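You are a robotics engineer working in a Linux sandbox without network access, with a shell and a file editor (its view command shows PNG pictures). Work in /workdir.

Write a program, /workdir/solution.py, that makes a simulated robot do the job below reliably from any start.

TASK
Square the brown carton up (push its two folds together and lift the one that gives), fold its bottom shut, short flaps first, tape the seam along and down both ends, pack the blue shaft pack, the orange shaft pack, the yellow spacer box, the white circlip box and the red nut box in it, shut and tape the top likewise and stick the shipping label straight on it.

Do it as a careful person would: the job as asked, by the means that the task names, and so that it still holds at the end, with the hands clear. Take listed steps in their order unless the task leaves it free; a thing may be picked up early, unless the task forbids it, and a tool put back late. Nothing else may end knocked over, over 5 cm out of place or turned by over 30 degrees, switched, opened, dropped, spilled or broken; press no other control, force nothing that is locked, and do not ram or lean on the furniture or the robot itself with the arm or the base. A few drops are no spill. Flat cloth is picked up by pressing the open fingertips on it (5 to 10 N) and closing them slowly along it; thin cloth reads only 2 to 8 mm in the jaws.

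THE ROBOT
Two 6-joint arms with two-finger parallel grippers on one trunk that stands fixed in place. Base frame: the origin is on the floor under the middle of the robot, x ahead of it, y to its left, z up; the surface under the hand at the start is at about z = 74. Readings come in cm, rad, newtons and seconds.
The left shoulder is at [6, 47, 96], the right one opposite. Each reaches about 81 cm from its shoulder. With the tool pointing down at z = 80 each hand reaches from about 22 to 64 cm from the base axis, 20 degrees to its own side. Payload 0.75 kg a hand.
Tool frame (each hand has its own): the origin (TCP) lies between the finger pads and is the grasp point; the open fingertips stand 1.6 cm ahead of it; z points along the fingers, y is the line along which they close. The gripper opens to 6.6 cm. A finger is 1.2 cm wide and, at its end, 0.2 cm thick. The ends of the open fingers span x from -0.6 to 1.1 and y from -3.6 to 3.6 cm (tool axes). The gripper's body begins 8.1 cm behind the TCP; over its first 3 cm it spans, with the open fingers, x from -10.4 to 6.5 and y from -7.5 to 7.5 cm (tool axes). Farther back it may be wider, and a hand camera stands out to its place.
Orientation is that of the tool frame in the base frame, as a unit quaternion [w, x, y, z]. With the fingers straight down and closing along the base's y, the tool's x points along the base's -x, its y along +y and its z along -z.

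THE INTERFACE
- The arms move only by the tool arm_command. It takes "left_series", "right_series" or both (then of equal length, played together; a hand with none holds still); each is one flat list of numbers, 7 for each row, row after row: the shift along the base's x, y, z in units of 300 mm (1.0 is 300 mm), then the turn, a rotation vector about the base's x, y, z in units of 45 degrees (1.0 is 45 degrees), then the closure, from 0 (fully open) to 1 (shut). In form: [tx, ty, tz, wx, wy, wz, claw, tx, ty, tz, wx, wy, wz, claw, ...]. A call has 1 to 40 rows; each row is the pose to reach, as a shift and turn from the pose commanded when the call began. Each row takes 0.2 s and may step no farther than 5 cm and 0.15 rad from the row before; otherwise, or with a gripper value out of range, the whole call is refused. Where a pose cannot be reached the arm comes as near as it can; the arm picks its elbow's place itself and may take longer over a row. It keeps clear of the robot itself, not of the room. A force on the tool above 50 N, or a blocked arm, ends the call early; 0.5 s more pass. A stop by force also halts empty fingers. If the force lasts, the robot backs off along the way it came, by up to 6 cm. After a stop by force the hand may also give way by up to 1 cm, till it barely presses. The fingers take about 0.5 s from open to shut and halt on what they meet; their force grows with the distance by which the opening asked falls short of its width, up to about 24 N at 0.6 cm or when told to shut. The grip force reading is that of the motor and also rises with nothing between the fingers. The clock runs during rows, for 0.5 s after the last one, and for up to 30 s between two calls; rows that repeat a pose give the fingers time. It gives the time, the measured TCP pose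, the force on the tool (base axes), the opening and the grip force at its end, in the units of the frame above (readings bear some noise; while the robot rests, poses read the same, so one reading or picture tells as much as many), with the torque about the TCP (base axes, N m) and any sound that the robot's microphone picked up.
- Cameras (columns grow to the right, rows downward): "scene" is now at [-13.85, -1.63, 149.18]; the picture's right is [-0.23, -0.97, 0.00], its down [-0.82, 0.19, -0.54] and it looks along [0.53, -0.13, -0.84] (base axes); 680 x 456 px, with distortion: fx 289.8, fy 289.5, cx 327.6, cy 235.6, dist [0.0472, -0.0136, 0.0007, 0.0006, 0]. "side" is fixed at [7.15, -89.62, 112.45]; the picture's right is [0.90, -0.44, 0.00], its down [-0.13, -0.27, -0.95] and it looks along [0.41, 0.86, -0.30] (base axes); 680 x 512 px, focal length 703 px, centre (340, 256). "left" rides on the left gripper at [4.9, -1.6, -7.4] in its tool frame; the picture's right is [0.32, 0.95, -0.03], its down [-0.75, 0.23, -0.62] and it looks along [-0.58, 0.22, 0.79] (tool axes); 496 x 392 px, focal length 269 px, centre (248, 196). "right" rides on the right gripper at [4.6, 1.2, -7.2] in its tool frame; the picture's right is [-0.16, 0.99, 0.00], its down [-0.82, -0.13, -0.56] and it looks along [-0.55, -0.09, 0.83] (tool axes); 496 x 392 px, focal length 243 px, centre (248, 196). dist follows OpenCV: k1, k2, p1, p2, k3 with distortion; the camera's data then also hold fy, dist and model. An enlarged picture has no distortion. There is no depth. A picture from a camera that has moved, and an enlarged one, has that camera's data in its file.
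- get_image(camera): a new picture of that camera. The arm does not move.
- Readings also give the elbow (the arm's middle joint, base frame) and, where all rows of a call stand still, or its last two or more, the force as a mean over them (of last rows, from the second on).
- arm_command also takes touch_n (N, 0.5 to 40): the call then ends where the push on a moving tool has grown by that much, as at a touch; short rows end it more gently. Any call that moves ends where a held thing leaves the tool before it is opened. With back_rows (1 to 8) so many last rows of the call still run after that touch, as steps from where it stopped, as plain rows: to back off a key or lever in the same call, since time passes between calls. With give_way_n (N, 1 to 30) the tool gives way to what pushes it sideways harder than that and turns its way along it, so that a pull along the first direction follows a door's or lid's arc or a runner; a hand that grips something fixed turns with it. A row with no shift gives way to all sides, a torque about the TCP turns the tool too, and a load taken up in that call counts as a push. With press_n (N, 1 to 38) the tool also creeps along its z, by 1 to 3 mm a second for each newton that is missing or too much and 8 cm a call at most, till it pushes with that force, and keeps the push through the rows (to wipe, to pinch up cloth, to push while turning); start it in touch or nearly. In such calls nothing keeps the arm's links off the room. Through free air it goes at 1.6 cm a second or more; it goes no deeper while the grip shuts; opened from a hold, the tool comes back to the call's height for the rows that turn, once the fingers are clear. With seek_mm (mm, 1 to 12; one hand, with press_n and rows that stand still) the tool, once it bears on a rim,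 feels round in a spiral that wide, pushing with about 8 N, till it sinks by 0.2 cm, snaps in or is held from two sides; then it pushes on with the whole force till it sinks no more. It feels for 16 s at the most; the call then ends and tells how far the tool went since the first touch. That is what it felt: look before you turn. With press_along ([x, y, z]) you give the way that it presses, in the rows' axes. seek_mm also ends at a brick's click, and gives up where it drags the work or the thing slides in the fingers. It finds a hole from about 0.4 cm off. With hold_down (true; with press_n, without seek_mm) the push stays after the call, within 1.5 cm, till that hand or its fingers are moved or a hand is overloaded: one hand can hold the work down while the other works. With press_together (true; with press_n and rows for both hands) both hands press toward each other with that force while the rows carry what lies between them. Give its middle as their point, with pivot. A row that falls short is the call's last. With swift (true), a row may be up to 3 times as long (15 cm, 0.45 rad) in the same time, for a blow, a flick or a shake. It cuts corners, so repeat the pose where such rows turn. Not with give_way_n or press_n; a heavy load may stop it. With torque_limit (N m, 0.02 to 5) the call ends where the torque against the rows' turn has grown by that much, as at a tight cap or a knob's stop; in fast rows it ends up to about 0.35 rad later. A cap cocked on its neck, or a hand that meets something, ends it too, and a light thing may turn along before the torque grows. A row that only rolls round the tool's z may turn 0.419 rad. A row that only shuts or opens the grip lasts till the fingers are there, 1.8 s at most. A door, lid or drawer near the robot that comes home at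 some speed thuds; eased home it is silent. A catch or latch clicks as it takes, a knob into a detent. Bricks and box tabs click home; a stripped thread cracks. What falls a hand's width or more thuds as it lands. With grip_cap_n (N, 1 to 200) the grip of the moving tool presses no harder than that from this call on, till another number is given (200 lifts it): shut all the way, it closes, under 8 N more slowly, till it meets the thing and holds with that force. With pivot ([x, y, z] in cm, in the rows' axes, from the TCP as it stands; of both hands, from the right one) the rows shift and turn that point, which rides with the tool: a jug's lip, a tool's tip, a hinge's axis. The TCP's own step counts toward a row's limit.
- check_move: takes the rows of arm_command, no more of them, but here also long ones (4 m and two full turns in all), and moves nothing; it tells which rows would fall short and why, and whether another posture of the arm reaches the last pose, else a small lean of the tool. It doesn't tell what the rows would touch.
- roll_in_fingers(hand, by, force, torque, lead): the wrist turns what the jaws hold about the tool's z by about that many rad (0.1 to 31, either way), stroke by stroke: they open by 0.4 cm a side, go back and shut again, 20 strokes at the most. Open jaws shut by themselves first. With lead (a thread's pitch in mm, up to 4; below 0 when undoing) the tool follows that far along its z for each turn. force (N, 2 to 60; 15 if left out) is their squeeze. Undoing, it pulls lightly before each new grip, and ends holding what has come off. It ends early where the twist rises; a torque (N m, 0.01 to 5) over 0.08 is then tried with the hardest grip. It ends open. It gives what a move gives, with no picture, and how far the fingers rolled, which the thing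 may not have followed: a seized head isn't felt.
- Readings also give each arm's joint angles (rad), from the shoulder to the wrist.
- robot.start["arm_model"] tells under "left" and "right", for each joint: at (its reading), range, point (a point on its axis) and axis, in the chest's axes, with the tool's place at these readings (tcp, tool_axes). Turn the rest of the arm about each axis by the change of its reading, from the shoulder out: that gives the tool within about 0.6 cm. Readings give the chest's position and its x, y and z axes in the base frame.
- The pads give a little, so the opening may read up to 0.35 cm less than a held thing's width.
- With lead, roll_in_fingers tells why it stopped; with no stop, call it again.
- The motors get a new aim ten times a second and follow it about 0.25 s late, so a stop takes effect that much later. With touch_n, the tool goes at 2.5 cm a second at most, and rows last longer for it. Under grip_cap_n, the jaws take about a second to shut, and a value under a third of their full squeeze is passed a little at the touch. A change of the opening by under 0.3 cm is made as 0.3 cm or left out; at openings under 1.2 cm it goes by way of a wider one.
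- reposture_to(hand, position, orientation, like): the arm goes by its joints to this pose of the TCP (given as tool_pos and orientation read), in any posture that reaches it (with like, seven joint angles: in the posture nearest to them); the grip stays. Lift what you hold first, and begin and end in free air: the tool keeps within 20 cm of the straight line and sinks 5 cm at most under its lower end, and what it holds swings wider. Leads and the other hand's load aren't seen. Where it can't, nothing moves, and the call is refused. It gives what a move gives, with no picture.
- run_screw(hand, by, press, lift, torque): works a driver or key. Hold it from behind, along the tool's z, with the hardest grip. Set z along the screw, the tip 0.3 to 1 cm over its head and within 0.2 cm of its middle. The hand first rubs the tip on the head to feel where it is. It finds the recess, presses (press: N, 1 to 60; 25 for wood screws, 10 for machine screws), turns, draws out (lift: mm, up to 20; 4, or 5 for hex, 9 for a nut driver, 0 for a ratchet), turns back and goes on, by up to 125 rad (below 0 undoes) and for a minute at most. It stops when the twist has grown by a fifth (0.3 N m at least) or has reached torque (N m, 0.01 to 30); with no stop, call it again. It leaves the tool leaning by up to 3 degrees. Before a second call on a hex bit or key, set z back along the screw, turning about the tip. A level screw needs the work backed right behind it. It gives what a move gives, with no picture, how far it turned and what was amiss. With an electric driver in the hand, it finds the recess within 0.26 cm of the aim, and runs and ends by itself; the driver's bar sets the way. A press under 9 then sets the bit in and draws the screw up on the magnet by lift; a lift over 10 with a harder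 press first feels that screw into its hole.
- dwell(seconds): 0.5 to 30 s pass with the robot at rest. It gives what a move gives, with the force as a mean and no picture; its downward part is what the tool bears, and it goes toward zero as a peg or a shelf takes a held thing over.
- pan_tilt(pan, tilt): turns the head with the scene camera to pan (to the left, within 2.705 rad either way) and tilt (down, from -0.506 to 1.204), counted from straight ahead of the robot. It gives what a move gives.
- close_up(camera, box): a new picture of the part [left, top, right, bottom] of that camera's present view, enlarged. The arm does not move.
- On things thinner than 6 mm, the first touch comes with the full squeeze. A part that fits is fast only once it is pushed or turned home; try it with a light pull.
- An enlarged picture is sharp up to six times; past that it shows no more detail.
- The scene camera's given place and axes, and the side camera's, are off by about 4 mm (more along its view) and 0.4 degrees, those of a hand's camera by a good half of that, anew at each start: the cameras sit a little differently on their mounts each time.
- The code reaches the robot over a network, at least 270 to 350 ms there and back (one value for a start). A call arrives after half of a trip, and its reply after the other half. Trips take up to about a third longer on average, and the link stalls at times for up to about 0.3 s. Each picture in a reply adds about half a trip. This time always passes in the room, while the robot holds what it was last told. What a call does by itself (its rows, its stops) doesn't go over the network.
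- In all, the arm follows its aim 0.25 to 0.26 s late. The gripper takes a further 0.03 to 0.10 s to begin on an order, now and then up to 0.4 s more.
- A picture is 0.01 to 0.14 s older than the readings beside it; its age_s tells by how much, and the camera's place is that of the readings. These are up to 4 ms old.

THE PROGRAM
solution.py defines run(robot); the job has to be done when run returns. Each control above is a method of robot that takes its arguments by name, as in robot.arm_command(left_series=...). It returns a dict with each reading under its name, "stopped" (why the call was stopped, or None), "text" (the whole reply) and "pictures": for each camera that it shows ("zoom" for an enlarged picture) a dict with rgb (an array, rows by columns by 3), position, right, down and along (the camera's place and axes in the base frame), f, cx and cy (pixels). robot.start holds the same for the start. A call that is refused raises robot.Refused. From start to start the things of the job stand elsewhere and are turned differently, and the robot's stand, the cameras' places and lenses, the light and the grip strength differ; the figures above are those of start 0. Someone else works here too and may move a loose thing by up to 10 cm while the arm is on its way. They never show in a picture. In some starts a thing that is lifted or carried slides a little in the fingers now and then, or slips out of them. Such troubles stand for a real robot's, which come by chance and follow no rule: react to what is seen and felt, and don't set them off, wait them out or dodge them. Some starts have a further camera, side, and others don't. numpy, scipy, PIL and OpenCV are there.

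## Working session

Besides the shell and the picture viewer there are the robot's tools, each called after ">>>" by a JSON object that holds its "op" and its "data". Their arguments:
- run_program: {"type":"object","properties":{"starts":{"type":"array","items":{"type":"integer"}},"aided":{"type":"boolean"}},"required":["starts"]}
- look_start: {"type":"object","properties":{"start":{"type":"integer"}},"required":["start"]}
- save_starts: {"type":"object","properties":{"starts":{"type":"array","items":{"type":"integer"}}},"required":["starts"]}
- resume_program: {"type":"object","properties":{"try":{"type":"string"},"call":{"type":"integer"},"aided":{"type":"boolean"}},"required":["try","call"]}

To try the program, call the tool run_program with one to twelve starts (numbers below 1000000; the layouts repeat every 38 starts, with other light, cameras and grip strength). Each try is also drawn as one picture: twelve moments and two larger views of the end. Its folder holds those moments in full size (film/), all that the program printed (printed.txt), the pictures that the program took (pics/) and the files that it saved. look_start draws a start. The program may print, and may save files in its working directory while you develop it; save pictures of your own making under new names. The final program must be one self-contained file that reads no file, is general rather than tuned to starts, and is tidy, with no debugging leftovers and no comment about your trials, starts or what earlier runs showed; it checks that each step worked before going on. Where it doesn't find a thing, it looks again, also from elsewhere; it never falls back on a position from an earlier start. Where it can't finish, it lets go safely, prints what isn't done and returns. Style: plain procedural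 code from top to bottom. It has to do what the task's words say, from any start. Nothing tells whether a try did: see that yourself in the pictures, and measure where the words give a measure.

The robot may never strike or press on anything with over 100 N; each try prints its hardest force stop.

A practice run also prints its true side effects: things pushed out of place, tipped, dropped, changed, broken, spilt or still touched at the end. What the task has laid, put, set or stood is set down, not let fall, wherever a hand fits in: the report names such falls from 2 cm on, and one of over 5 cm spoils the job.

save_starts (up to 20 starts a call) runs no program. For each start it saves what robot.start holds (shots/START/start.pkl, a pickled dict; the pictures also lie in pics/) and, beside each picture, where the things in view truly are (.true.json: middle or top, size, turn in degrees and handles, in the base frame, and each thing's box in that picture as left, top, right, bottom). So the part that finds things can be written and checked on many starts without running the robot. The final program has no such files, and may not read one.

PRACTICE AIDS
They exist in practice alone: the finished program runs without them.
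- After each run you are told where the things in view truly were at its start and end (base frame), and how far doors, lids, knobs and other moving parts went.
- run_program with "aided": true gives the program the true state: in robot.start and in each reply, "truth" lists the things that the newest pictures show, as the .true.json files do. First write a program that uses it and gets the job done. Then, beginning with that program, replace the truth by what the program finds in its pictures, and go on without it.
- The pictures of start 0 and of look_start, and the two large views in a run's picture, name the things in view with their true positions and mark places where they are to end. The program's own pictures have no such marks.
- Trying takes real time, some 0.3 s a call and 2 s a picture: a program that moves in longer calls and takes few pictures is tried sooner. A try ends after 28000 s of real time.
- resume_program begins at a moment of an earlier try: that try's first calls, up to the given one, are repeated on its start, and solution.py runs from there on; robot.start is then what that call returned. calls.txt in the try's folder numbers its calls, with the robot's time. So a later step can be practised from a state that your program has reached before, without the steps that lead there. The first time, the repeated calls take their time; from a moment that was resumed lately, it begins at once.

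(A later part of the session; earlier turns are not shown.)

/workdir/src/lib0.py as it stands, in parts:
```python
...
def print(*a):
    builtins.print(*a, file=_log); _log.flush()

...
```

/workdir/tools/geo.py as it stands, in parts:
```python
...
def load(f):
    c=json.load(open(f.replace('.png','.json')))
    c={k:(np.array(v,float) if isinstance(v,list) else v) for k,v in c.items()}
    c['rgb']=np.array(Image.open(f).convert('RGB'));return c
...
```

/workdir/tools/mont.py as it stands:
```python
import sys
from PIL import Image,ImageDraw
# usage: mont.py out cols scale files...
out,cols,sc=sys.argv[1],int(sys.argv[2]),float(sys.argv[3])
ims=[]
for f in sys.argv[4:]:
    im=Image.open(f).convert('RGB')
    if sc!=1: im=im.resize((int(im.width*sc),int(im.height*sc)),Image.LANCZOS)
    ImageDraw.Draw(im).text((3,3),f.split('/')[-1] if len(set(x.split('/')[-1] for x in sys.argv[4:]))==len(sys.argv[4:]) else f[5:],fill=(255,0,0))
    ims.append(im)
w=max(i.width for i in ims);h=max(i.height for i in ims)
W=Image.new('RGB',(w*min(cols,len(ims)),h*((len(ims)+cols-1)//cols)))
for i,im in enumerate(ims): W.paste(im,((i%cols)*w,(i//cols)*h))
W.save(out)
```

```bash
cd /workdir && cat src/steps.py && cat exp/e44.py && cat tools/mk.py tools/dry.py tools/last.sh tools/scan.py
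```

```text
SG={'left':1,'right':-1}
def see():
    image('scene'); angles(); return frame()
def turn_one(M1,yaw):
    M,u,w=see()
    def hold(M,u,up,claw):
        w=np.cross(Z,u); return tip_at(M+13.7*u+(9+up)*Z,tool(lean(w,15),x=-w),claw)
    enter('right',[hold(M,u,7,0.2),hold(M,u,0,0.2),hold(M1,rot(Z,yaw)@-Y,0,1)])
    go(right=hold(M,u,0,0.2),step=2); go(right=(None,None,1),hold=3)
    y0=np.degrees(np.arctan2(u[0],-u[1])); M1=np.array([M1[0],M1[1],M[2]])
    go(right=[hold(M+(M1-M)*t,rot(Z,y0+(yaw-y0)*t)@-Y,0.3,1) for t in np.linspace(0,1,7)],step=1.5,turn=0.08); see()
    go(right=(None,None,0.4),hold=2); go(right=(want('right')+7*Z,))
def shut():
    M,u,w=see()
    def push(h,ang,r,out=0,up=0):
        i=SG[h]*u; R=tool(lean(i,50),x=-Z); c,s=cs(ang)
        return tip_at(M-i*13.7+4.7*Z+r*(c*Z+s*i)+0.6*(s*Z-c*i)-out*i+up*Z,R,0.2)
    def fork(h,ro,wd,up,back=0):
        i=SG[h]*u; o=SG[h]*w; cd,sd=cs(28); z=cd*i-sd*Z; t=sd*i+cd*Z; c,s=cs(ro); n=c*o+s*t
        R=tool(z,x=s*o-c*t)
        return tip_at(M-(13.7+back)*i+3.2*o+(4.9+1.9+up)*Z+4.5*z+n*wd/2,R,claw_for(wd))
    def both(f,l,**kw): go(**{h:[f(h,*x) for x in l] for h in HANDS},**kw)
    for h in HANDS: enter(h,[push(h,0,11,2),push(h,0,5.5,2),push(h,110,5)]+[fork(h,*x) for x in [(15,6.6,4,6),(15,6.6,-1),(75,6.6,-1),(75,2.5,-1),(75,5,0,8)]])
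    both(push,[(0,5.5,2)]); both(push,[(a,5.5) for a in range(0,106,15)]+[(113,5.5)],step=1.2); see()
    both(push,[(80,5.5),(45,5.5),(45,5.5,7)]); M,u,w=see()
    both(fork,[(15,6.6,4,7),(15,6.6,4)]); both(fork,[(15,6.6,-1)],step=1); see()
    both(fork,[(a,6.6,-1) for a in (30,45,60,75)],step=1)
    both(fork,[(75,4,-0.8),(75,2.5,-0.8)],step=0.3,hold=1); show(); see()
    go(left=[fork('left',75,6.6,-0.8)],hold=1); go(left=[fork('left',75,6.6,0.9),fork('left',75,6.6,0.9,8)],step=1.5)
    M2,u2,w2=see()
    def near(tw,tz,wd,uu=-7):
        R=tool(lean(u2,45),y=w2)
        return tip_at(M2+uu*u2-tw*w2+(5.1+tz)*Z-wd/2*R[:,1]-0.6*R[:,0],R,claw_for(wd))
    go(left=(want('left')+12*Z,)); enter('left',[near(-6,10,6.6),near(-3.4,-1,6.6)]); go(left=near(-6,5,6.6))
    go(left=[near(-4.5,3.6,6.6),near(-3.3,2.2,6.6)],step=1); see()
    go(right=[fork('right',75,4.5,-0.8)],hold=1); go(right=[fork('right',75,4.5,0.2),fork('right',75,4.5,0.8,4),fork('right',75,4.5,1.1,7)],step=1)
    go(left=[near(-2.6,0.5,5.2),near(-2,-1.5,4)],step=0.6,hold=2); show('',['left']); see()
    go(right=(want('right')+10*Z-10*w,))
LAM=33
def take_gun():
    g=S['truth']['red tape gun']; C=np.array(g['centre']); a=rot(Z,g['yaw'])@X; b=np.cross(a,Z)
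    R=tool(lean(a,LAM),x=-a); p=tip_at(C-3.4*a+1.8*b-2.1*Z,R)[0]
    swing('right',(p+12*Z,R,0.2),0); swing('right',(p,R),step=1.5,hold=1); go(right=(None,None,1.0),hold=3); show('',['right']); image('right')
    p,R=pose('right'); F=np.column_stack([a,b,-Z]); S['gun']=(F.T@(p-(C+14.5*a+5.15*b)),F.T@R); S['gunhome']=(p,R)
    swing('right',(p+12*Z,R),0,step=1.5); go(right=(p+25*Z,R))
def gun_at(M,u,uu,z,ph):
    w=np.cross(Z,u); c,s=cs(ph); F=np.column_stack([s*u-c*Z,-c*u-s*Z,w])
    return (M+uu*u+z*Z+F@S['gun'][0],F@S['gun'][1])
def gun_rep(tag,M,u):
    w=np.cross(Z,u); image('scene'); g=S['truth']['red tape gun']; C=np.array(g['centre']); d=unit(np.array(g['handles'][0])-C)
    ax=unit(w-d*(w@d)); a=-rot(ax,10.4)@d; r=C+14.5*a+5.15*np.cross(ax,a); p,R=pose('right'); pc,Rc=S['want']['right']; B=np.array([u,w,Z])
    print(S['n'],tag,'roller',B@(r-M),'phi',np.degrees(np.arctan2(a@u,-a[2])).round(1),'side',np.degrees(a@w).round(1),'dp',B@(p-pc),'dR',(B@np.degrees(rotvec(R@Rc.T))).round(1),'w',width('right'),'carton',B@(frame()[0]-M))
def run(robot):
    begin(robot); M,u=S['M'],S['u']; w=np.cross(Z,u); G["dryframe"]=(M,u,w)
    M,u,w=see(); z0=M[2]-13.1; y0=np.degrees(np.arctan2(u[0],-u[1]))
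    def hold(h,A,yaw,dip,roll,out=0):
        u=rot(Z,yaw)@-Y; i=SG[h]*u; R=rot(u,roll)@tool(lean(i,90-dip),x=Z)
        return tip_at(A-i*(13.9+out+0.6*abs(cs(dip)[1])),R,0)
    def both(l,**kw): go(**{h:[hold(h,*x) for x in l] for h in HANDS},**kw)
    def carry(l):
        u=rot(Z,l[-1][1])@-Y; both(l,step=1.5,turn=0.1,opts=dict(push={h:SG[h]*u*18 for h in HANDS})); image('scene'); a=l[-1]; c=S['truth']['brown carton']; Q=rot(u,a[3]); w1=Q@np.cross(Z,u)
        slip=np.array([u,w1,Q@Z])@(np.array(c['centre'])+8.2*w1-1.5*Q@Z-a[0])
        print(a[2:],c['n']==S['n'],'slip',slip,'defl',[float(((pose(h)[0]-want(h))@u).round(2)) for h in HANDS],'F',[float((force(h)@u).round(1)) for h in HANDS])
    A=M+2.5*Z; B=np.array([39,-15,A[2]])
    for h in HANDS: P=[hold(h,*x) for x in [(A+14*Z,y0,-40,180,3),(A,y0,-15,180)]]; swing(h,P[0],branch(h,P))
    both([(A,y0,-15,180,2),(A,y0,-15,180)]); lean_on(**{h:SG[h]*u*18 for h in HANDS}); carry([(A+Z,y0,-15,180),(B+Z,30,-15,180),(B,30,-15,180)]); lean_on(left=0*Z,right=0*Z); both([(B,30,-15,180,3),(B+12*Z,30,-30,180,3)])
    G["dryframe"]=(B-2.5*Z,rot(Z,30)@-Y,rot(Z,30)@X)
    M,u,w=see(); y0=np.degrees(np.arctan2(u[0],-u[1])); ckpt()
    A=M-1.5*Z; C=np.array([39,-15,z0+5.3+1.5]); L=[]
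    for r in range(0,181,10):
        c,s=cs(r); p=A+(C-A)*r/180; p[2]=z0+min(2.5+(11.6 if c>0 else 6.8)*abs(c)+20*s,21)
        L.append((p+3*s*Y,y0+(30-y0)*r/180-10*s,17*c,r))
    for h in HANDS: P=[hold(h,*x) for x in [(A+14*Z,y0,25,0,3),(A,y0,17,0)]+L]; swing(h,P[0],branch(h,P))
    both([(A,y0,17,0,2),(A,y0,17,0)],step=1.5); lean_on(**{h:SG[h]*u*18 for h in HANDS}); image('side'); ckpt()
    for k in range(0,19,4): carry(L[k:k+4]); image('side')
    carry([(C,30,-17,180)])
    lean_on(left=0*Z,right=0*Z); both([(C+Z,30,-25,180,2)],step=1); go(**{h:(want(h)+17*Z,) for h in HANDS}); M,u,w=see(); ckpt()
import sys,base64,glob
# mk.py exp.py [run call]
st=''
if len(sys.argv)>2:
    f=glob.glob(f'/workdir/runs/{sys.argv[2]}*/**/state_{sys.argv[3]}.pkl',recursive=True)[0]
    st=base64.b64encode(open(f,'rb').read()).decode()
open('/workdir/solution.py','w').write(open('/workdir/src/lib0.py').read()+open('/workdir/src/steps.py').read()+f'\nSTATE={st!r}\n'+open(sys.argv[1]).read()+'''
_run=run
def run(robot):
    import traceback
    try: _run(robot)
    except Exception as e:
        print('CRASH',str(e)[:250],[f.lineno for f in traceback.extract_tb(e.__traceback__)])
        if 'Rb' in str(type(robot)): raise
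''')
# dry-run of solution.py with an ideal kinematic robot (reach checks only)
import sys,pickle,json,glob,os,numpy as np,importlib.util
os.makedirs('/tmp/dry',exist_ok=True); os.chdir('/tmp/dry')
sp=importlib.util.spec_from_file_location('sol','/workdir/solution.py');m=importlib.util.module_from_spec(sp);sp.loader.exec_module(m)
s=int(sys.argv[1]); st=pickle.load(open(f'/workdir/shots/{s}/start.pkl','rb'))
st['truth']=[] if m.STATE else [t for f in glob.glob(f'/workdir/shots/{s}/pics/*.true.json') for t in json.load(open(f))['things']]
class Rb:
    start=st
    def rd(s): return dict(m.S['read'],text='',stopped=None,pictures=dict(st['pictures'],zoom=st['pictures']['side']))
    def arm_command(s,**kw):
        r=s.rd()
        for h in m.HANDS:
            if h+'_series' in kw:
                p0,R0=m.S['cmd'][h];q=m.joints(h)
                for row in np.array(kw[h+'_series']).reshape(-1,7):
                    p=p0+row[:3]*30;R=m.Rot.from_rotvec(row[3:6]*np.pi/4).as_matrix()@R0;q=m.ik_near(h,p,R,q)
                r[h+'_tool_pos']=list(p);r[h+'_orientation']=m.to_quat(R);r[h+'_joint angles']=list(np.insert(q,2,0))
                if len(sys.argv)>2: print(m.S['n']+1,h,p,q)
        return r
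    def __getattr__(s,n): return lambda **kw:s.rd()
m.run(Rb()); print('dry ok')
#!/bin/bash
# last.sh [cols scale pattern ntail]
R=$(ls -d /workdir/runs/* | tail -1); R=${R#/workdir/}; cd /workdir; echo $R
cut -c1-330 $R/log.txt | sed "s/'[a-z]*[BT]': -\?0\.[0-9],\? \?//g" | sed 's/ T=\[[^]]*\]//'; tail -5 $R/printed.txt
if [ -n "$1" ]; then python3 tools/mont.py v/a.png $1 $2 $(ls $R/pics/*.png | grep -v /000_ | grep -E "$3" | tail -${4:-12}); fi
import os,sys,numpy as np
os.makedirs('/tmp/dry',exist_ok=True); os.chdir('/tmp/dry')
STATE=''
exec(open('/workdir/src/lib0.py').read()); print=builtins.print
SG={'left':1,'right':-1}
def pm(h,path,n=6,info=False):
    best=(-9,None)
    for f,q in enumerate(ik_nominal(h,*path[0][:2])):
        m=(margin(q),0,q)
        for k,(a,b) in enumerate(zip(path,path[1:])):
            for t in np.linspace(0,1,n):
                p,R=interp(a,b,t); q1=ik_near(h,p,R,q)
                if q1 is None: return (-9,k) if info else -9
                wr=p-R[:,2]*WRIST; far=(59.5-np.linalg.norm(wr-shoulder(h)))/10
                plat=max(wr[2]-93.5,wr[0]-26)/10
                q=q1; v=min(margin(q),far,plat)
                if v<m[0]: m=(v,k,q,far,plat,f)
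        if m[0]>best[0]: best=m
    return best if info else best[0]
```

```bash
cd /workdir && sed -i 's/for x in \[(A+14\*Z,y0,-40,180,3),(A,y0,-15,180)\]\]/for x in [(A+14*Z,y0,-40,180,3),(A,y0,-15,180),(B,30,-15,180),(B+12*Z,30,-30,180,3)]]/' exp/e44.py && python3 tools/mk.py exp/e44.py 048 161 && python3 tools/dry.py 20 v; cat /tmp/dry/log.txt | cut -c1-250
```

```text
163 left [ 24.89  -3.1  105.05] [ 1.31  0.13  1.65  2.63 -0.65 -2.28]
164 right [ 48.83 -31.32 105.18] [ 0.08  0.65  0.86  0.79  2.08 -1.98]
165 left [28.42 -4.83 90.74] [ 1.33  0.51  1.95  0.9  -0.79 -0.49]
165 right [ 47.32 -29.22  91.97] [ 0.05  0.87  1.15  0.99  1.97 -2.28]
166 left [29.29 -4.84 91.46] [ 1.31  0.51  1.94  0.89 -0.79 -0.49]
166 right [ 46.48 -27.62  91.89] [ 0.09  0.87  1.16  1.    1.98 -2.28]
167 left [33.25 -0.45 91.43] [ 1.07  0.43  2.11  0.24 -0.77 -0.09]
167 right [ 46.16 -27.01  90.04] [ 0.07  0.81  1.37  1.08  1.79 -2.3 ]
169 left [33.07 -0.07 90.63] [ 1.07  0.44  2.12  0.24 -0.77 -0.09]
169 right [ 47.03 -28.69  90.07] [ 0.03  0.81  1.36  1.07  1.79 -2.3 ]
170 left [ 30.65   1.86 105.27] [ 1.07 -0.02  1.99 -0.6   0.06  0.75]
170 right [ 48.04 -30.95 104.6 ] [ 0.02  0.53  1.16  0.93  1.9  -1.99]
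172 left [ 30.62   2.17 100.58] [ 1.07  0.05  2.11  0.38 -0.19  2.62]
173 left [ 30.65   2.24 100.3 ] [ 1.08  0.06  2.11  0.49 -0.21  2.81]
174 right [ 48.44 -31.32 100.27] [-0.    0.63  1.21  0.98  1.89  0.79]
175 right [ 48.46 -31.34 100.01] [-0.    0.63  1.22  0.99  1.89  1.09]
162  carton [30.6, -22.9, 87.0] -49.0 90 (old) {}
swing left [0.62 0.02 1.35 0.08 1.76 0.62] [ 1.33  0.15  1.65  2.55 -0.64 -2.26]
  ! 163 ['']
swing right [-0.02 -0.2   1.9   0.05  0.86 -0.08] [ 0.07  0.65  0.87  0.78  2.08 -1.98]
  ! 164 ['']
  ! 165 ['']
  ! 166 ['']
  ! 167 ['']
(-15, 180) False slip [ 2.64 19.42  1.  ] defl [0.07, -1.55] F [0.2, 1.3]
  ! 169 ['']
  ! 170 ['']
171  carton [30.6, -22.9, 87.0] -49.0 90 (old) {}
CKPT 171  t= 301.9
swing left [ 1.09  0.04  1.99 -0.66  0.08  0.75] [ 1.1   0.08  2.09  0.43 -0.19  2.8 ]
  ! 172 ['']
  ! 173 ['']
swing right [ 0.02  0.58  1.17  0.93  1.9  -2.  ] [0.   0.63 1.22 0.98 1.89 1.08]
  ! 174 ['']
  ! 175 ['']
CRASH unreachable left row 5/12 [29.95  0.67 91.42] [ 1.1   0.32  2.18  0.2  -0.6   3.05] from [ 1.1   0.28  2.17  0.21 -0.53  3.03] [358, 350, 335, 129, 81]
  File "/workdir/tools/dry.py", line 21, in <module>
    m.run(Rb()); print('dry ok')
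    ~~~~~^^^^^^
  File "/workdir/solution.py", line 358, in run
    try: _run(robot)
         ~~~~^^^^^^^
  File "/workdir/solution.py", line 350, in run
    both([(A,y0,17,0,2),(A,y0,17,0)],step=1.5); lean_on(**{h:SG[h]*u*18 for h in HANDS}); image('side'); ckpt()
    ~~~~^^^^^^^^^^^^^^^^^^^^^^^^^^^^^^^^^^^^^^
  File "/workdir/solution.py", line 335, in both
    def both(l,**kw): go(**{h:[hold(h,*x) for x in l] for h in HANDS},**kw)
                      ~~^^^^^^^^^^^^^^^^^^^^^^^^^^^^^^^^^^^^^^^^^^^^^^^^^^^
  File "/workdir/solution.py", line 129, in go
    return play(paths, **(opts or {}))
  File "/workdir/solution.py", line 81, in play
    if q1 is None or margin(q1) < 0.02 or body_gap(h,q1)<1: raise RuntimeError(f'unreachable {h} row {k}/{n} {p} {q1} from {q}')
                                                            ^^^^^^^^^^^^^^^^^^^^^^^^^^^^^^^^^^^^^^^^^^^^^^^^^^^^^^^^^^^^^^^^^^^^
RuntimeError: unreachable left row 5/12 [29.95  0.67 91.42] [ 1.1   0.32  2.18  0.2  -0.6   3.05] from [ 1.1   0.28  2.17  0.21 -0.53  3.03]
```

```bash
cd /workdir && sed -i "s/R=rot(u,roll)@tool(lean(i,90-dip),x=Z)/R=rot(u,roll+(20 if h=='left' else 0))@tool(lean(i,90-dip),x=Z)/" exp/e44.py && python3 tools/mk.py exp/e44.py 048 161 && python3 tools/dry.py 20 v | tail -22
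```

```text
169 left [32.73 -0.06 90.1 ] [ 1.13  0.45  2.11 -2.69  0.76  2.58]
169 right [ 47.03 -28.69  90.07] [ 0.03  0.81  1.36  1.07  1.79 -2.3 ]
170 left [ 29.77   1.54 104.73] [ 1.18  0.01  1.98 -1.31  0.3   1.2 ]
170 right [ 48.04 -30.95 104.6 ] [ 0.02  0.53  1.16  0.93  1.9  -1.99]
172 left [ 30.57   2.31 100.39] [ 1.12  0.06  2.12  0.84 -0.3   1.82]
173 left [ 30.71   2.05 100.68] [ 1.17  0.08  2.09  1.14 -0.38  1.9 ]
174 right [ 48.44 -31.32 100.27] [-0.    0.63  1.21  0.98  1.89  0.79]
175 right [ 48.46 -31.34 100.01] [-0.    0.63  1.22  0.99  1.89  1.09]
176 left [33.17 -0.3  86.47] [ 1.13  0.57  2.08  0.45 -0.86  2.6 ]
176 right [ 47.44 -28.46  87.51] [0.03 0.85 1.35 1.04 1.73 0.78]
177 left [33.33 -0.81 87.42] [ 1.13  0.56  2.07  0.45 -0.86  2.6 ]
177 right [ 46.51 -26.77  87.42] [0.07 0.85 1.36 1.05 1.74 0.78]
179 left [33.81  1.9  97.82] [ 1.08  0.28  2.17  0.4  -0.82  2.06]
179 right [ 44.94 -26.34  96.66] [0.05 0.55 1.64 1.23 1.66 0.33]
182 left [35.19  3.48 95.99] [ 0.92  0.4   2.22 -0.03 -1.11  1.61]
182 right [ 44.11 -25.22  95.23] [ 0.06  0.64  1.7   1.38  1.72 -0.45]
185 left [35.73  3.12 98.81] [ 0.81  0.34  2.16 -0.39 -1.02  1.11]
185 right [ 44.29 -25.06  95.28] [ 0.09  0.73  1.51  1.29  1.86 -1.07]
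188 left [34.33  0.98 94.76] [ 0.94  0.34  2.13 -0.15 -0.74  0.32]
188 right [ 45.51 -25.79  93.04] [ 0.1   0.77  1.35  1.11  1.85 -1.72]
191 left [33.09 -1.22 85.84] [ 1.14  0.62  2.05  0.45 -0.91 -0.53]
191 right [ 46.53 -27.03  83.9 ] [ 0.07  0.94  1.33  1.04  1.72 -2.39]Traceback (most recent call last):
  File "/workdir/tools/dry.py", line 21, in <module>
    m.run(Rb()); print('dry ok')
    ~~~~~^^^^^^
  File "/workdir/solution.py", line 358, in run
    try: _run(robot)
         ~~~~^^^^^^^
  File "/workdir/solution.py", line 352, in run
    carry([(C,30,-17,180)])
    ~~~~~^^^^^^^^^^^^^^^^^^
  File "/workdir/solution.py", line 337, in carry
    u=rot(Z,l[-1][1])@-Y; both(l,step=1.5,turn=0.1,opts=dict(push={h:SG[h]*u*18 for h in HANDS})); image('scene'); a=l[-1]; c=S['truth']['brown carton']; Q=rot(u,a[3]); w1=Q@np.cross(Z,u)
                          ~~~~^^^^^^^^^^^^^^^^^^^^^^^^^^^^^^^^^^^^^^^^^^^^^^^^^^^^^^^^^^^^^^^^^^^
  File "/workdir/solution.py", line 335, in both
    def both(l,**kw): go(**{h:[hold(h,*x) for x in l] for h in HANDS},**kw)
                      ~~^^^^^^^^^^^^^^^^^^^^^^^^^^^^^^^^^^^^^^^^^^^^^^^^^^^
  File "/workdir/solution.py", line 129, in go
    return play(paths, **(opts or {}))
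  File "/workdir/solution.py", line 81, in play
    if q1 is None or margin(q1) < 0.02 or body_gap(h,q1)<1: raise RuntimeError(f'unreachable {h} row {k}/{n} {p} {q1} from {q}')
                                                            ^^^^^^^^^^^^^^^^^^^^^^^^^^^^^^^^^^^^^^^^^^^^^^^^^^^^^^^^^^^^^^^^^^^^
RuntimeError: unreachable left row 1/2 [31.02 -1.67 81.36] [ 1.16  0.72  2.04  0.36 -0.93 -0.49] from [ 1.16  0.68  2.05  0.37 -0.91 -0.5 ]
```

```bash
cd /workdir && sed -i "s/C=np.array(\[39,-15,z0/C=np.array([41,-15,z0/; s/y0+(30-y0)\*r/y0+(25-y0)*r/; s/(C,30,-17,180)/(C,25,-17,180)/; s/(C+Z,30,-25/(C+Z,25,-25/" exp/e44.py && python3 tools/mk.py exp/e44.py 048 161 && python3 tools/dry.py 20 v | tail -5
```

```text
197 left [35.02  1.76 84.93] [ 1.03  0.55  2.1   0.28 -0.74 -0.48]
197 right [ 49.16 -31.19  84.3 ] [-0.02  0.85  1.37  0.96  1.59 -2.36]
198 left [ 34.53   1.77 102.4 ] [ 1.02  0.1   2.03  0.51 -0.24 -0.74]
198 right [ 48.52 -30.93 101.84] [-0.01  0.55  1.29  1.01  1.81 -2.05]
dry ok
```

>>> {"op": "resume_program", "data": {"try": "048_start20", "call": 161, "aided": true}}

```text
start 20: the program ran to its end; ended at 373 s after 38 calls; force stops 0; side effects: none; picture: runs/054_start20/film.png
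truly, at the start (base frame, cm): brown carton middle [44.3, -0.7, 74.1], turned -92.0 degrees; blue shaft pack middle [64.3, -24.6, 75.1], turned -84.0 degrees; brown carton inside top [39.8, -0.5, 82.2], turned -92.0 degrees; orange shaft pack middle [63.7, 7.4, 75.1], turned -90.0 degrees; yellow spacer box middle [42.9, 37.6, 75.4], turned 138.0 degrees; white circlip box middle [30.3, 18.5, 75.4], turned 103.0 degrees; red nut box middle [43.8, 28.4, 75.4], turned 12.0 degrees; shipping label middle [54.1, 31.2, 81.2], turned -89.0 degrees; brown carton left bottom flap middle [35.8, 5.2, 74.7], turned to 0.0 degrees (shut 90.0, open 0.0); label feeder middle [56.7, 31.2, 77.4], turned -89.0 degrees; brown carton left wall middle [44.5, 4.8, 74.7], turned to 2.0 degrees (shut 90.0, open 0.0); brown carton front bottom flap middle [35.2, -0.3, 74.1], turned to 0.0 degrees (shut 90.0, open 0.0); brown carton back bottom flap middle [34.6, -16.3, 75.0], turned to 0.0 degrees (shut 90.0, open 0.0); brown carton left top flap middle [53.2, 4.5, 74.7], turned to 0.0 degrees (shut 90.0, open 0.0); brown carton back wall middle [43.7, -16.6, 75.0], turned to 178.0 degrees (shut 90.0, open 0.0); brown carton front top flap middle [53.4, -1.0, 74.1], turned to 0.0 degrees (shut 90.0, open 0.0)
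truly, at the end (base frame, cm): brown carton middle [48.6, -11.7, 79.1], turned -65.0 degrees; blue shaft pack middle [64.3, -24.6, 75.1], turned -84.0 degrees; orange shaft pack middle [63.7, 7.4, 75.1], turned -90.0 degrees; yellow spacer box middle [42.9, 37.6, 75.4], turned 138.0 degrees; white circlip box middle [29.9, 20.1, 75.4], turned 108.0 degrees; red nut box middle [43.8, 28.4, 75.4], turned 12.0 degrees; shipping label middle [54.1, 31.2, 81.2], turned -89.0 degrees; brown carton left top flap middle [35.3, -2.8, 87.9], turned to 0.0 degrees (shut 90.0, open 0.0); brown carton right top flap middle [47.0, -27.5, 87.9], turned to -0.0 degrees (shut 90.0, open 0.0); brown carton left wall middle [35.3, -2.8, 79.1], turned to 90.2 degrees (shut 90.0, open 0.0); brown carton right wall middle [47.0, -27.5, 79.1], turned to 90.2 degrees (shut 90.0, open 0.0); brown carton back top flap middle [33.8, -18.6, 88.3], turned to 0.6 degrees (shut 90.0, open 0.0); brown carton front top flap middle [48.5, -11.7, 88.3], turned to 1.1 degrees (shut 90.0, open 0.0); brown carton left bottom flap middle [37.0, -6.5, 74.4], turned to 89.9 degrees (shut 90.0, open 0.0); brown carton right bottom flap middle [45.3, -23.8, 74.4], turned to 89.9 degrees (shut 90.0, open 0.0); red tape gun middle [49.9, -44.8, 76.6], turned 3.0 degrees
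truly, parts that move: brown carton left bottom flap turns from 90 (shut) to 0 (open) degrees: 0 at the start, 0 to 90 on the way, 89.9 at the end; brown carton left wall turns from 90 (shut) to 0 (open) degrees: 2 at the start, 2 to 90.2 on the way, 90.2 at the end; brown carton front bottom flap turns from 90 (shut) to 0 (open) degrees: 0 at the start, 0 to 90.2 on the way, 90.2 at the end; brown carton back bottom flap turns from 90 (shut) to 0 (open) degrees: 0 at the start, 0 to 90.3 on the way, 90.2 at the end; brown carton left top flap turns from 90 (shut) to 0 (open) degrees: 0 at the start, 0 to 0 on the way, 0 at the end; brown carton back wall turns from 90 (shut) to 0 (open) degrees: 178 at the start, 89.8 to 178 on the way, 89.8 at the end; brown carton front top flap turns from 90 (shut) to 0 (open) degrees: 0 at the start, 0 to 1.6 on the way, 1.1 at the end; brown carton back top flap turns from 90 (shut) to 0 (open) degrees: 0.4 at the start, 0.4 to 0.6 on the way, 0.6 at the end
```

```bash
cd /workdir && tools/last.sh 3 0.8 side 6
```

```text
runs/054_start20
162  carton [30.6, -22.9, 87.0] -49.0 90  {'backB': 90.3, 'backwall': 89.8, 'frontB': 90.2, 'frontT': 1.6, 'leftB': 90.0, 'leftwall': 90.2}
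swing left [0.62 0.02 1.35 0.08 1.76 0.62] [ 1.43  0.23  1.57 -0.84  0.87  0.86]
swing right [-0.02 -0.2   1.9   0.05  0.86 -0.08] [ 0.08  0.66  0.86  0.78  2.08 -1.97]
(-15, 180) True slip [-0.01 16.62  0.8 ] defl [0.04, -0.07] F [-13.0, 14.6]
171  carton [31.8, -19.1, 87.0] -61.0 90  {'backB': 90.3, 'backwall': 89.8, 'frontB': 90.2, 'frontT': 1.1, 'leftB': 90.0, 'leftwall': 90.2}
CKPT 171  t= 323.6
swing left [ 1.2   0.06  1.98 -1.37  0.32  1.2 ] [ 1.18  0.1   2.09  1.02 -0.34  1.94]
swing right [ 0.02  0.58  1.17  0.93  1.9  -2.  ] [-0.01  0.61  1.26  0.98  1.88  1.06]
CKPT 178  t= 344.5
(np.float64(14.722431864335459), 30) True slip [ 0.13 -0.39 -0.58] defl [0.02, 0.03] F [-3.5, 19.2]
(np.float64(5.81434243653637), 70) False slip [ 0.17 -0.6  -0.41] defl [0.07, 0.1] F [-20.7, 12.7]
(np.float64(-5.814342436536368), 110) True slip [ 0.18 -0.67 -0.15] defl [0.04, 0.01] F [-15.1, 11.9]
(np.float64(-14.722431864335459), 150) True slip [ 0.06 -0.51  0.04] defl [0.02, -0.16] F [-13.1, 10.2]
(np.float64(-17.0), 180) True slip [-0.18 -0.16  1.3 ] defl [0.03, -0.08] F [-22.2, 9.6]
(-17, 180) True slip [0.18 0.01 0.1 ] defl [0.12, -0.01] F [-19.6, 6.8]
199  carton [48.6, -11.7, 79.1] -65.0 90  {'frontT': 1.1, 'leftB': 89.9, 'leftwall': 90.2, 'rightB': 89.9, 'rightwall': 90.2}
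CKPT 199  t= 371.9
```

View /workdir/v/a.png

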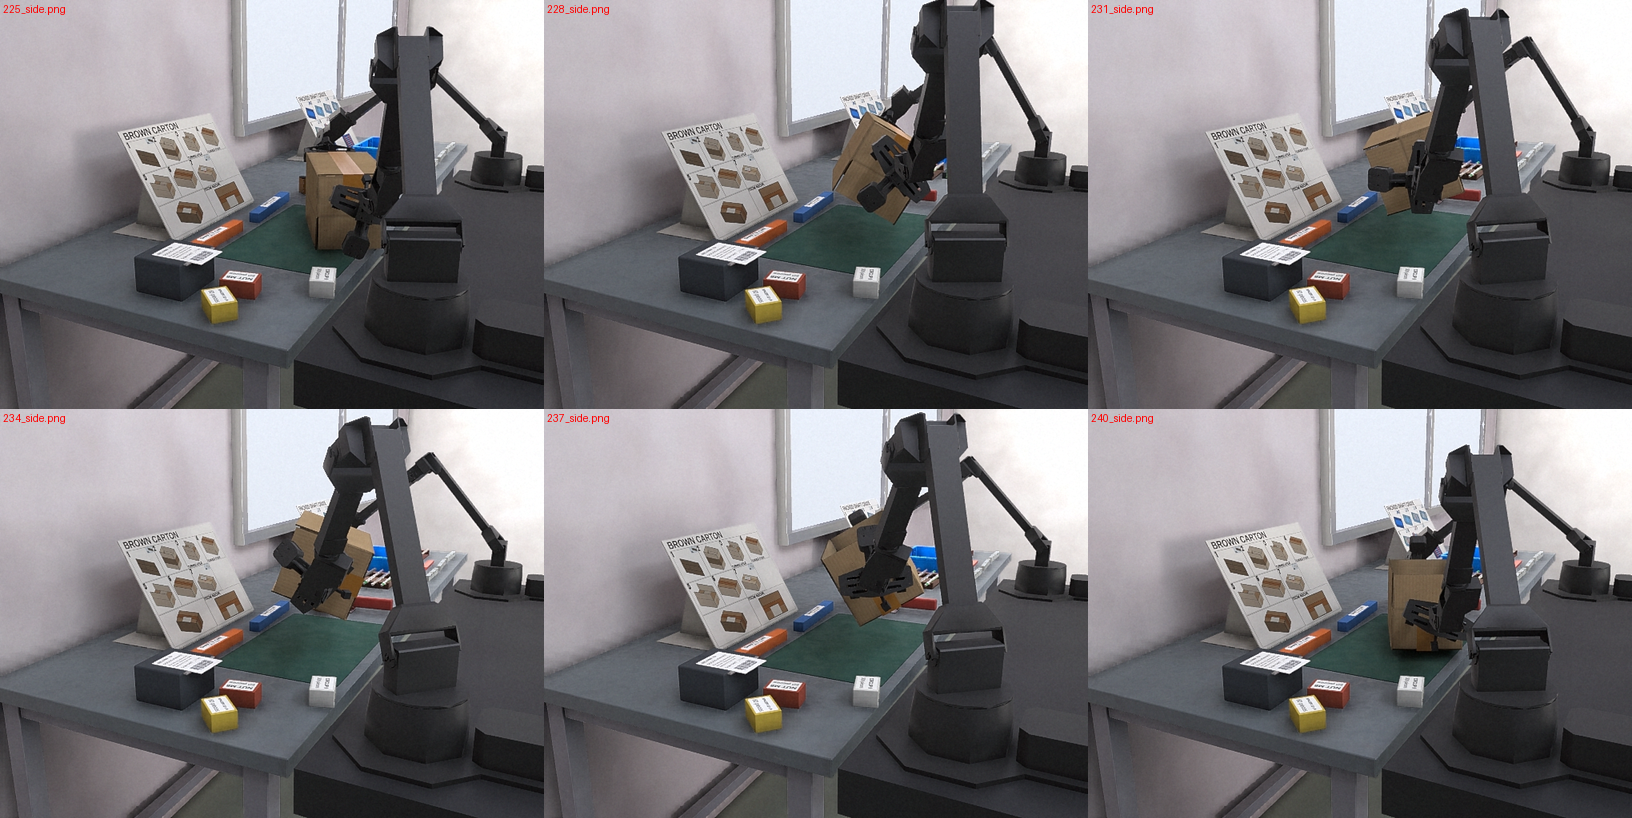

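```bash
cd /workdir
cat tools/lay.py | head -20; python3 - <<'E'
import json,glob,numpy as np
for s in range(38):
    T={t['name']:t for f in glob.glob(f'/workdir/shots/{s}/pics/*.true.json') for t in json.load(open(f))['things']}
    o=f'{s:2d} '
    for n in ('blue shaft pack','orange shaft pack','yellow spacer box','white circlip box','red nut box','shipping label'):
        if n not in T: o+=' -- |'; continue
        t=T[n]; c=np.array(t['centre']); dl=np.hypot(c[0]-6,c[1]-47); dr=np.hypot(c[0]-6,c[1]+47)
        o+=f"{c[0]:3.0f},{c[1]:3.0f},{t['yaw']:4.0f} {'L' if dl<dr else 'R'}{min(dl,dr):2.0f}"+(f" t{t['tilt']}" if t.get('tilt') else '')+' |'
    print(o)
print({n:T[n]['size'] for n in T if 'carton' not in n})
E
```

```text
import glob,json,numpy as np,cv2
def truth(s):
    T={}
    for f in glob.glob(f'/workdir/shots/{s}/pics/*.true.json'):
        for t in json.load(open(f))['things']: T[t['name']]=t
    if 'brown carton' not in T:
        for n,sg,d in (('front bottom',1,5.1),('front top',-1,5.1),('back bottom',1,5.1),('back top',-1,5.1)):
            t=T.get(f'brown carton {n} flap')
            if t:
                a=np.array(t['axis']); a=a*np.sign(-a[1]); w=np.array([-a[1],a[0],0]); c=np.array(t['pivot'])+sg*d*w-(16*a if 'back' in n else 0)
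                T['brown carton']=dict(centre=list(c),yaw=np.degrees(np.arctan2(a[1],a[0]))); break
    return T
def rect(c,a,b,yaw):
    u=np.array([np.cos(np.radians(yaw)),np.sin(np.radians(yaw))]); w=np.array([-u[1],u[0]])
    return np.array([np.array(c[:2])+i*a/2*u+j*b/2*w for i,j in((1,1),(1,-1),(-1,-1),(-1,1))])
if __name__=='__main__':
    ims=[];k=2
    for s in range(38):
        T=truth(s); im=np.full((75*k,130*k,3),255,np.uint8)
        P=lambda p:np.int32(np.c_[(55-p[:,1])*k,(85-p[:,0])*k])
 0  55, -0, -95 R68 | 55,-31, -88 R51 | 45, 12, -37 L52 | 31, 13,-176 L42 | 32, 32, 102 L30 | 49, 24, -94 L49 |
 1  68,-23, -75 R67 | 62,  7, -80 L69 | 39, 33,-100 L36 | 31, 22,-109 L35 | 41, 18,-128 L46 | 50, 29, -81 L48 |
 2  64,  9, -94 L70 | 62,-22, -94 R62 | 35, 24,-111 L37 | 44, 36, 123 L40 | 46, 19,  29 L49 t2 | 60, 34,-114 L56 |
 3  67,-19, 105 R67 | 64,  7, 109 L71 | 43, 18,  49 L47 | 54, 21,-101 L55 | 32, 27,-105 L33 | 67, 28, -81 L64 |
 4  66,-37,  90 R60 | 64, -9,  99 R70 | 41, 11,   6 L51 | 48,  3,   9 L61 | 33, 12, -74 L44 | 61, 14,-108 L65 |
 5  68,-14, -75 R70 | 61, 12, -75 L66 | 26, 24, -79 L31 | 37, 22, 106 L40 | 49, 23,-151 L49 | 45, 36, -77 L41 |
 6  58,-25, -98 R56 | 68, 14, 170 L70 | 52, 26,  72 L51 | 33, 34,-105 L30 | 48, 17,-128 L52 | 64, 27,-105 L62 |
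 7  63, 12,-101 L67 | 61,-18, -83 R62 | 35, 27, -33 L35 | 43, 22,  72 L45 | 39, 36, -74 L35 | 56, 32, -58 L52 |
 8  63,-12, -98 R67 | 63,-40,-109 R57 | 44, 12,   3 L51 | 45, 22, -88 L47 | 34, 12,  27 L45 | 58, 14, -70 L62 |
 9  65, 15, -92 L67 | 65,-17, -92 R67 | 44, 27,  31 L42 | 44, 40,  73 L39 | 54, 29,  66 L51 | 65, 38, -81 L59 |
10  56,-40,-108 R50 | 61,-14,-104 R64 | 37, 19, -66 L42 | 34,  9, -10 L47 | 46,  9,  86 L55 | 59, 19,-102 L60 |
11  60,-25,-102 R59 | 57, -3,-100 R67 | 36, 29, 153 L35 | 50, 10, -41 L57 t2 | 66, 12, -27 L69 | 54, 23,-100 L54 |
12  57,-34,  77 R52 | 61, -4,  74 R70 | 48, 18,-107 L51 | 32, 15,-102 L41 | 40, 29,-145 L38 | 59, 21,-103 L59 |
13  61, 15,-100 L64 | 62,-18,  91 R63 | 29, 11,  25 L43 t2 | 35, 32, -34 L33 | 39, 17, -65 L44 | 48, 28, -88 L46 |
14  62,  8, -77 L68 | 65,-22, -82 R64 | 42, 28, -28 L41 | 40, 39, -16 L35 | 29, 30, 133 L29 | 64, 29, -68 L60 |
15  67, 12,  95 L70 | 70,-19, -72 R69 | 37, 24,  82 L39 | 47, 35, -90 L43 | 47, 21,-145 L49 | 59, 33, -98 L54 |
16  54,-29,  76 R51 | 56, -2,  97 R67 | 40, 17,-105 L46 | 31, 17, -12 L39 | 34, 32, 114 L32 | 51, 27,-106 L49 |
17  64,-22, 103 R63 | 62, 11, -84 L67 | 32, 18,  -3 L39 | 38, 32,  14 L35 | 44, 18,-136 L48 | 49, 31, -85 L46 |
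18  67, 11,  87 L71 | 68,-20, -88 R68 | 34, 21,  40 L38 | 42, 34,-139 L38 | 51, 42,-150 L45 | 54, 31,-102 L51 |
19  68,-17,-114 R69 | 59,-42, -92 R53 | 34,  0, -98 R55 t2 | 44, 18,-158 L48 | 44,  9, -81 L54 | 59, 11, -79 L64 |
20  64,-25, -84 R62 | 64,  7, -90 L70 | 43, 38, 138 L38 | 30, 18, 103 L37 | 44, 28,  12 L42 | 54, 31, -89 L51 |
21  68, 14, -85 L70 | 70,-18, -90 R70 | 33, 18,-167 L40 | 37, 27, -19 L37 | 37, 37,  32 L33 | 51, 33,-114 L47 |
22  65,-21,  86 R65 | 61, 10, -60 L66 | 36, 25,-159 L37 | 32, 16,-173 L41 | 46, 31,-108 L43 | 58, 30, -80 L55 |
23  53,-28, -88 R51 | 56,  7,  76 L64 | 32, 20, 159 L38 | 32, 33, -97 L29 | 49, 16,  86 L53 t2 | 44, 34, -86 L41 |
24  60,-13,-114 R64 | 56,-42,  79 R50 | 49,  0, -44 L63 t2 | 46, 14, 115 L52 | 35, 11,  37 L47 | 60, 12,-109 L65 |
25  70,-19, 103 R70 | 65,  9, 129 L70 | 33, 23, -73 L36 | 47, 18,-128 L51 | 45, 28, -94 L44 | 58, 30, -57 L55 |
26  66,-15, 107 R68 | 66, 18,   0 L67 | 43, 18, -54 L47 | 48, 26,  93 L47 | 33, 30, 121 L32 | 58, 27, -82 L56 |
27  60, -4, -72 R69 | 58,-30, -89 R55 | 46, 10, 172 L55 | 46, 20,-110 L48 | 32,  7,-167 L47 t2 | 63, 16, -91 L65 |
28  59, 10,  95 L64 | 62,-18, -96 R63 | 39, 35,  21 L35 | 30, 29,  78 L30 | 48, 25, -15 L47 | 51, 36, -89 L46 |
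29  58,-40,-104 R53 | 63, -6,-111 R70 | 33, 14, 158 L42 | 48, 27,  87 L47 | 45, 11,  59 L53 | 60, 18,-109 L61 |
30  67,-18,  91 R67 | 67, 12,  86 L70 | 45, 42, -65 L39 | 39, 27, -20 L39 | 35, 41,-154 L29 | 58, 35,-121 L53 |
31  60,-42,-103 R54 | 62,-12,  90 R66 | 39,  9, -38 L50 | 49,  7, -90 L58 | 46, 20, 141 L48 | 60, 14,-104 L63 |
32  64,-13,  85 R67 | 64, 14, -76 L67 | 33, 36,  41 L29 | 31, 24,-158 L33 | 34, 45,  36 L28 | 48, 40, -84 L43 |
33  69, 22, 172 L67 | 61,-21, -98 R61 | 43, 24, 157 L44 | 43, 41, -58 L38 | 34, 25,  89 L35 | 58, 36, -95 L54 |
34  63,-22,  95 R63 | 58, 10,  97 L64 | 32, 36, -99 L28 | 43, 19, -48 L47 | 27, 21,-143 L33 | 46, 32, -80 L43 |
35  58,-10, -97 R64 | 55,-37,-103 R50 | 44, 26,-114 L43 | 41, 10,  74 L51 | 32, 21, -36 L37 | 54, 20, -97 L55 |
36  63,-13, -90 R67 | 63,-41, -93 R58 | 50,  2, 168 L63 t2 | 47, 13, 176 L53 | 34, 18,  33 L41 | 57, 15, -94 L60 |
37  67,-15, -89 R69 | 59,-38, -97 R54 | 43,  4, -53 L56 | 43, 24, -30 L43 | 45, 13, -11 L52 | 65, 13,-141 L68 |
{'blue shaft pack': [24.6, 3.0, 2.8], 'orange shaft pack': [24.6, 3.0, 2.8], 'yellow spacer box': [7.2, 4.9, 3.8], 'white circlip box': [7.2, 4.9, 3.8], 'red nut box': [7.2, 4.9, 3.8], 'shipping label': [7.6, 11.4, 0.0]}
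```

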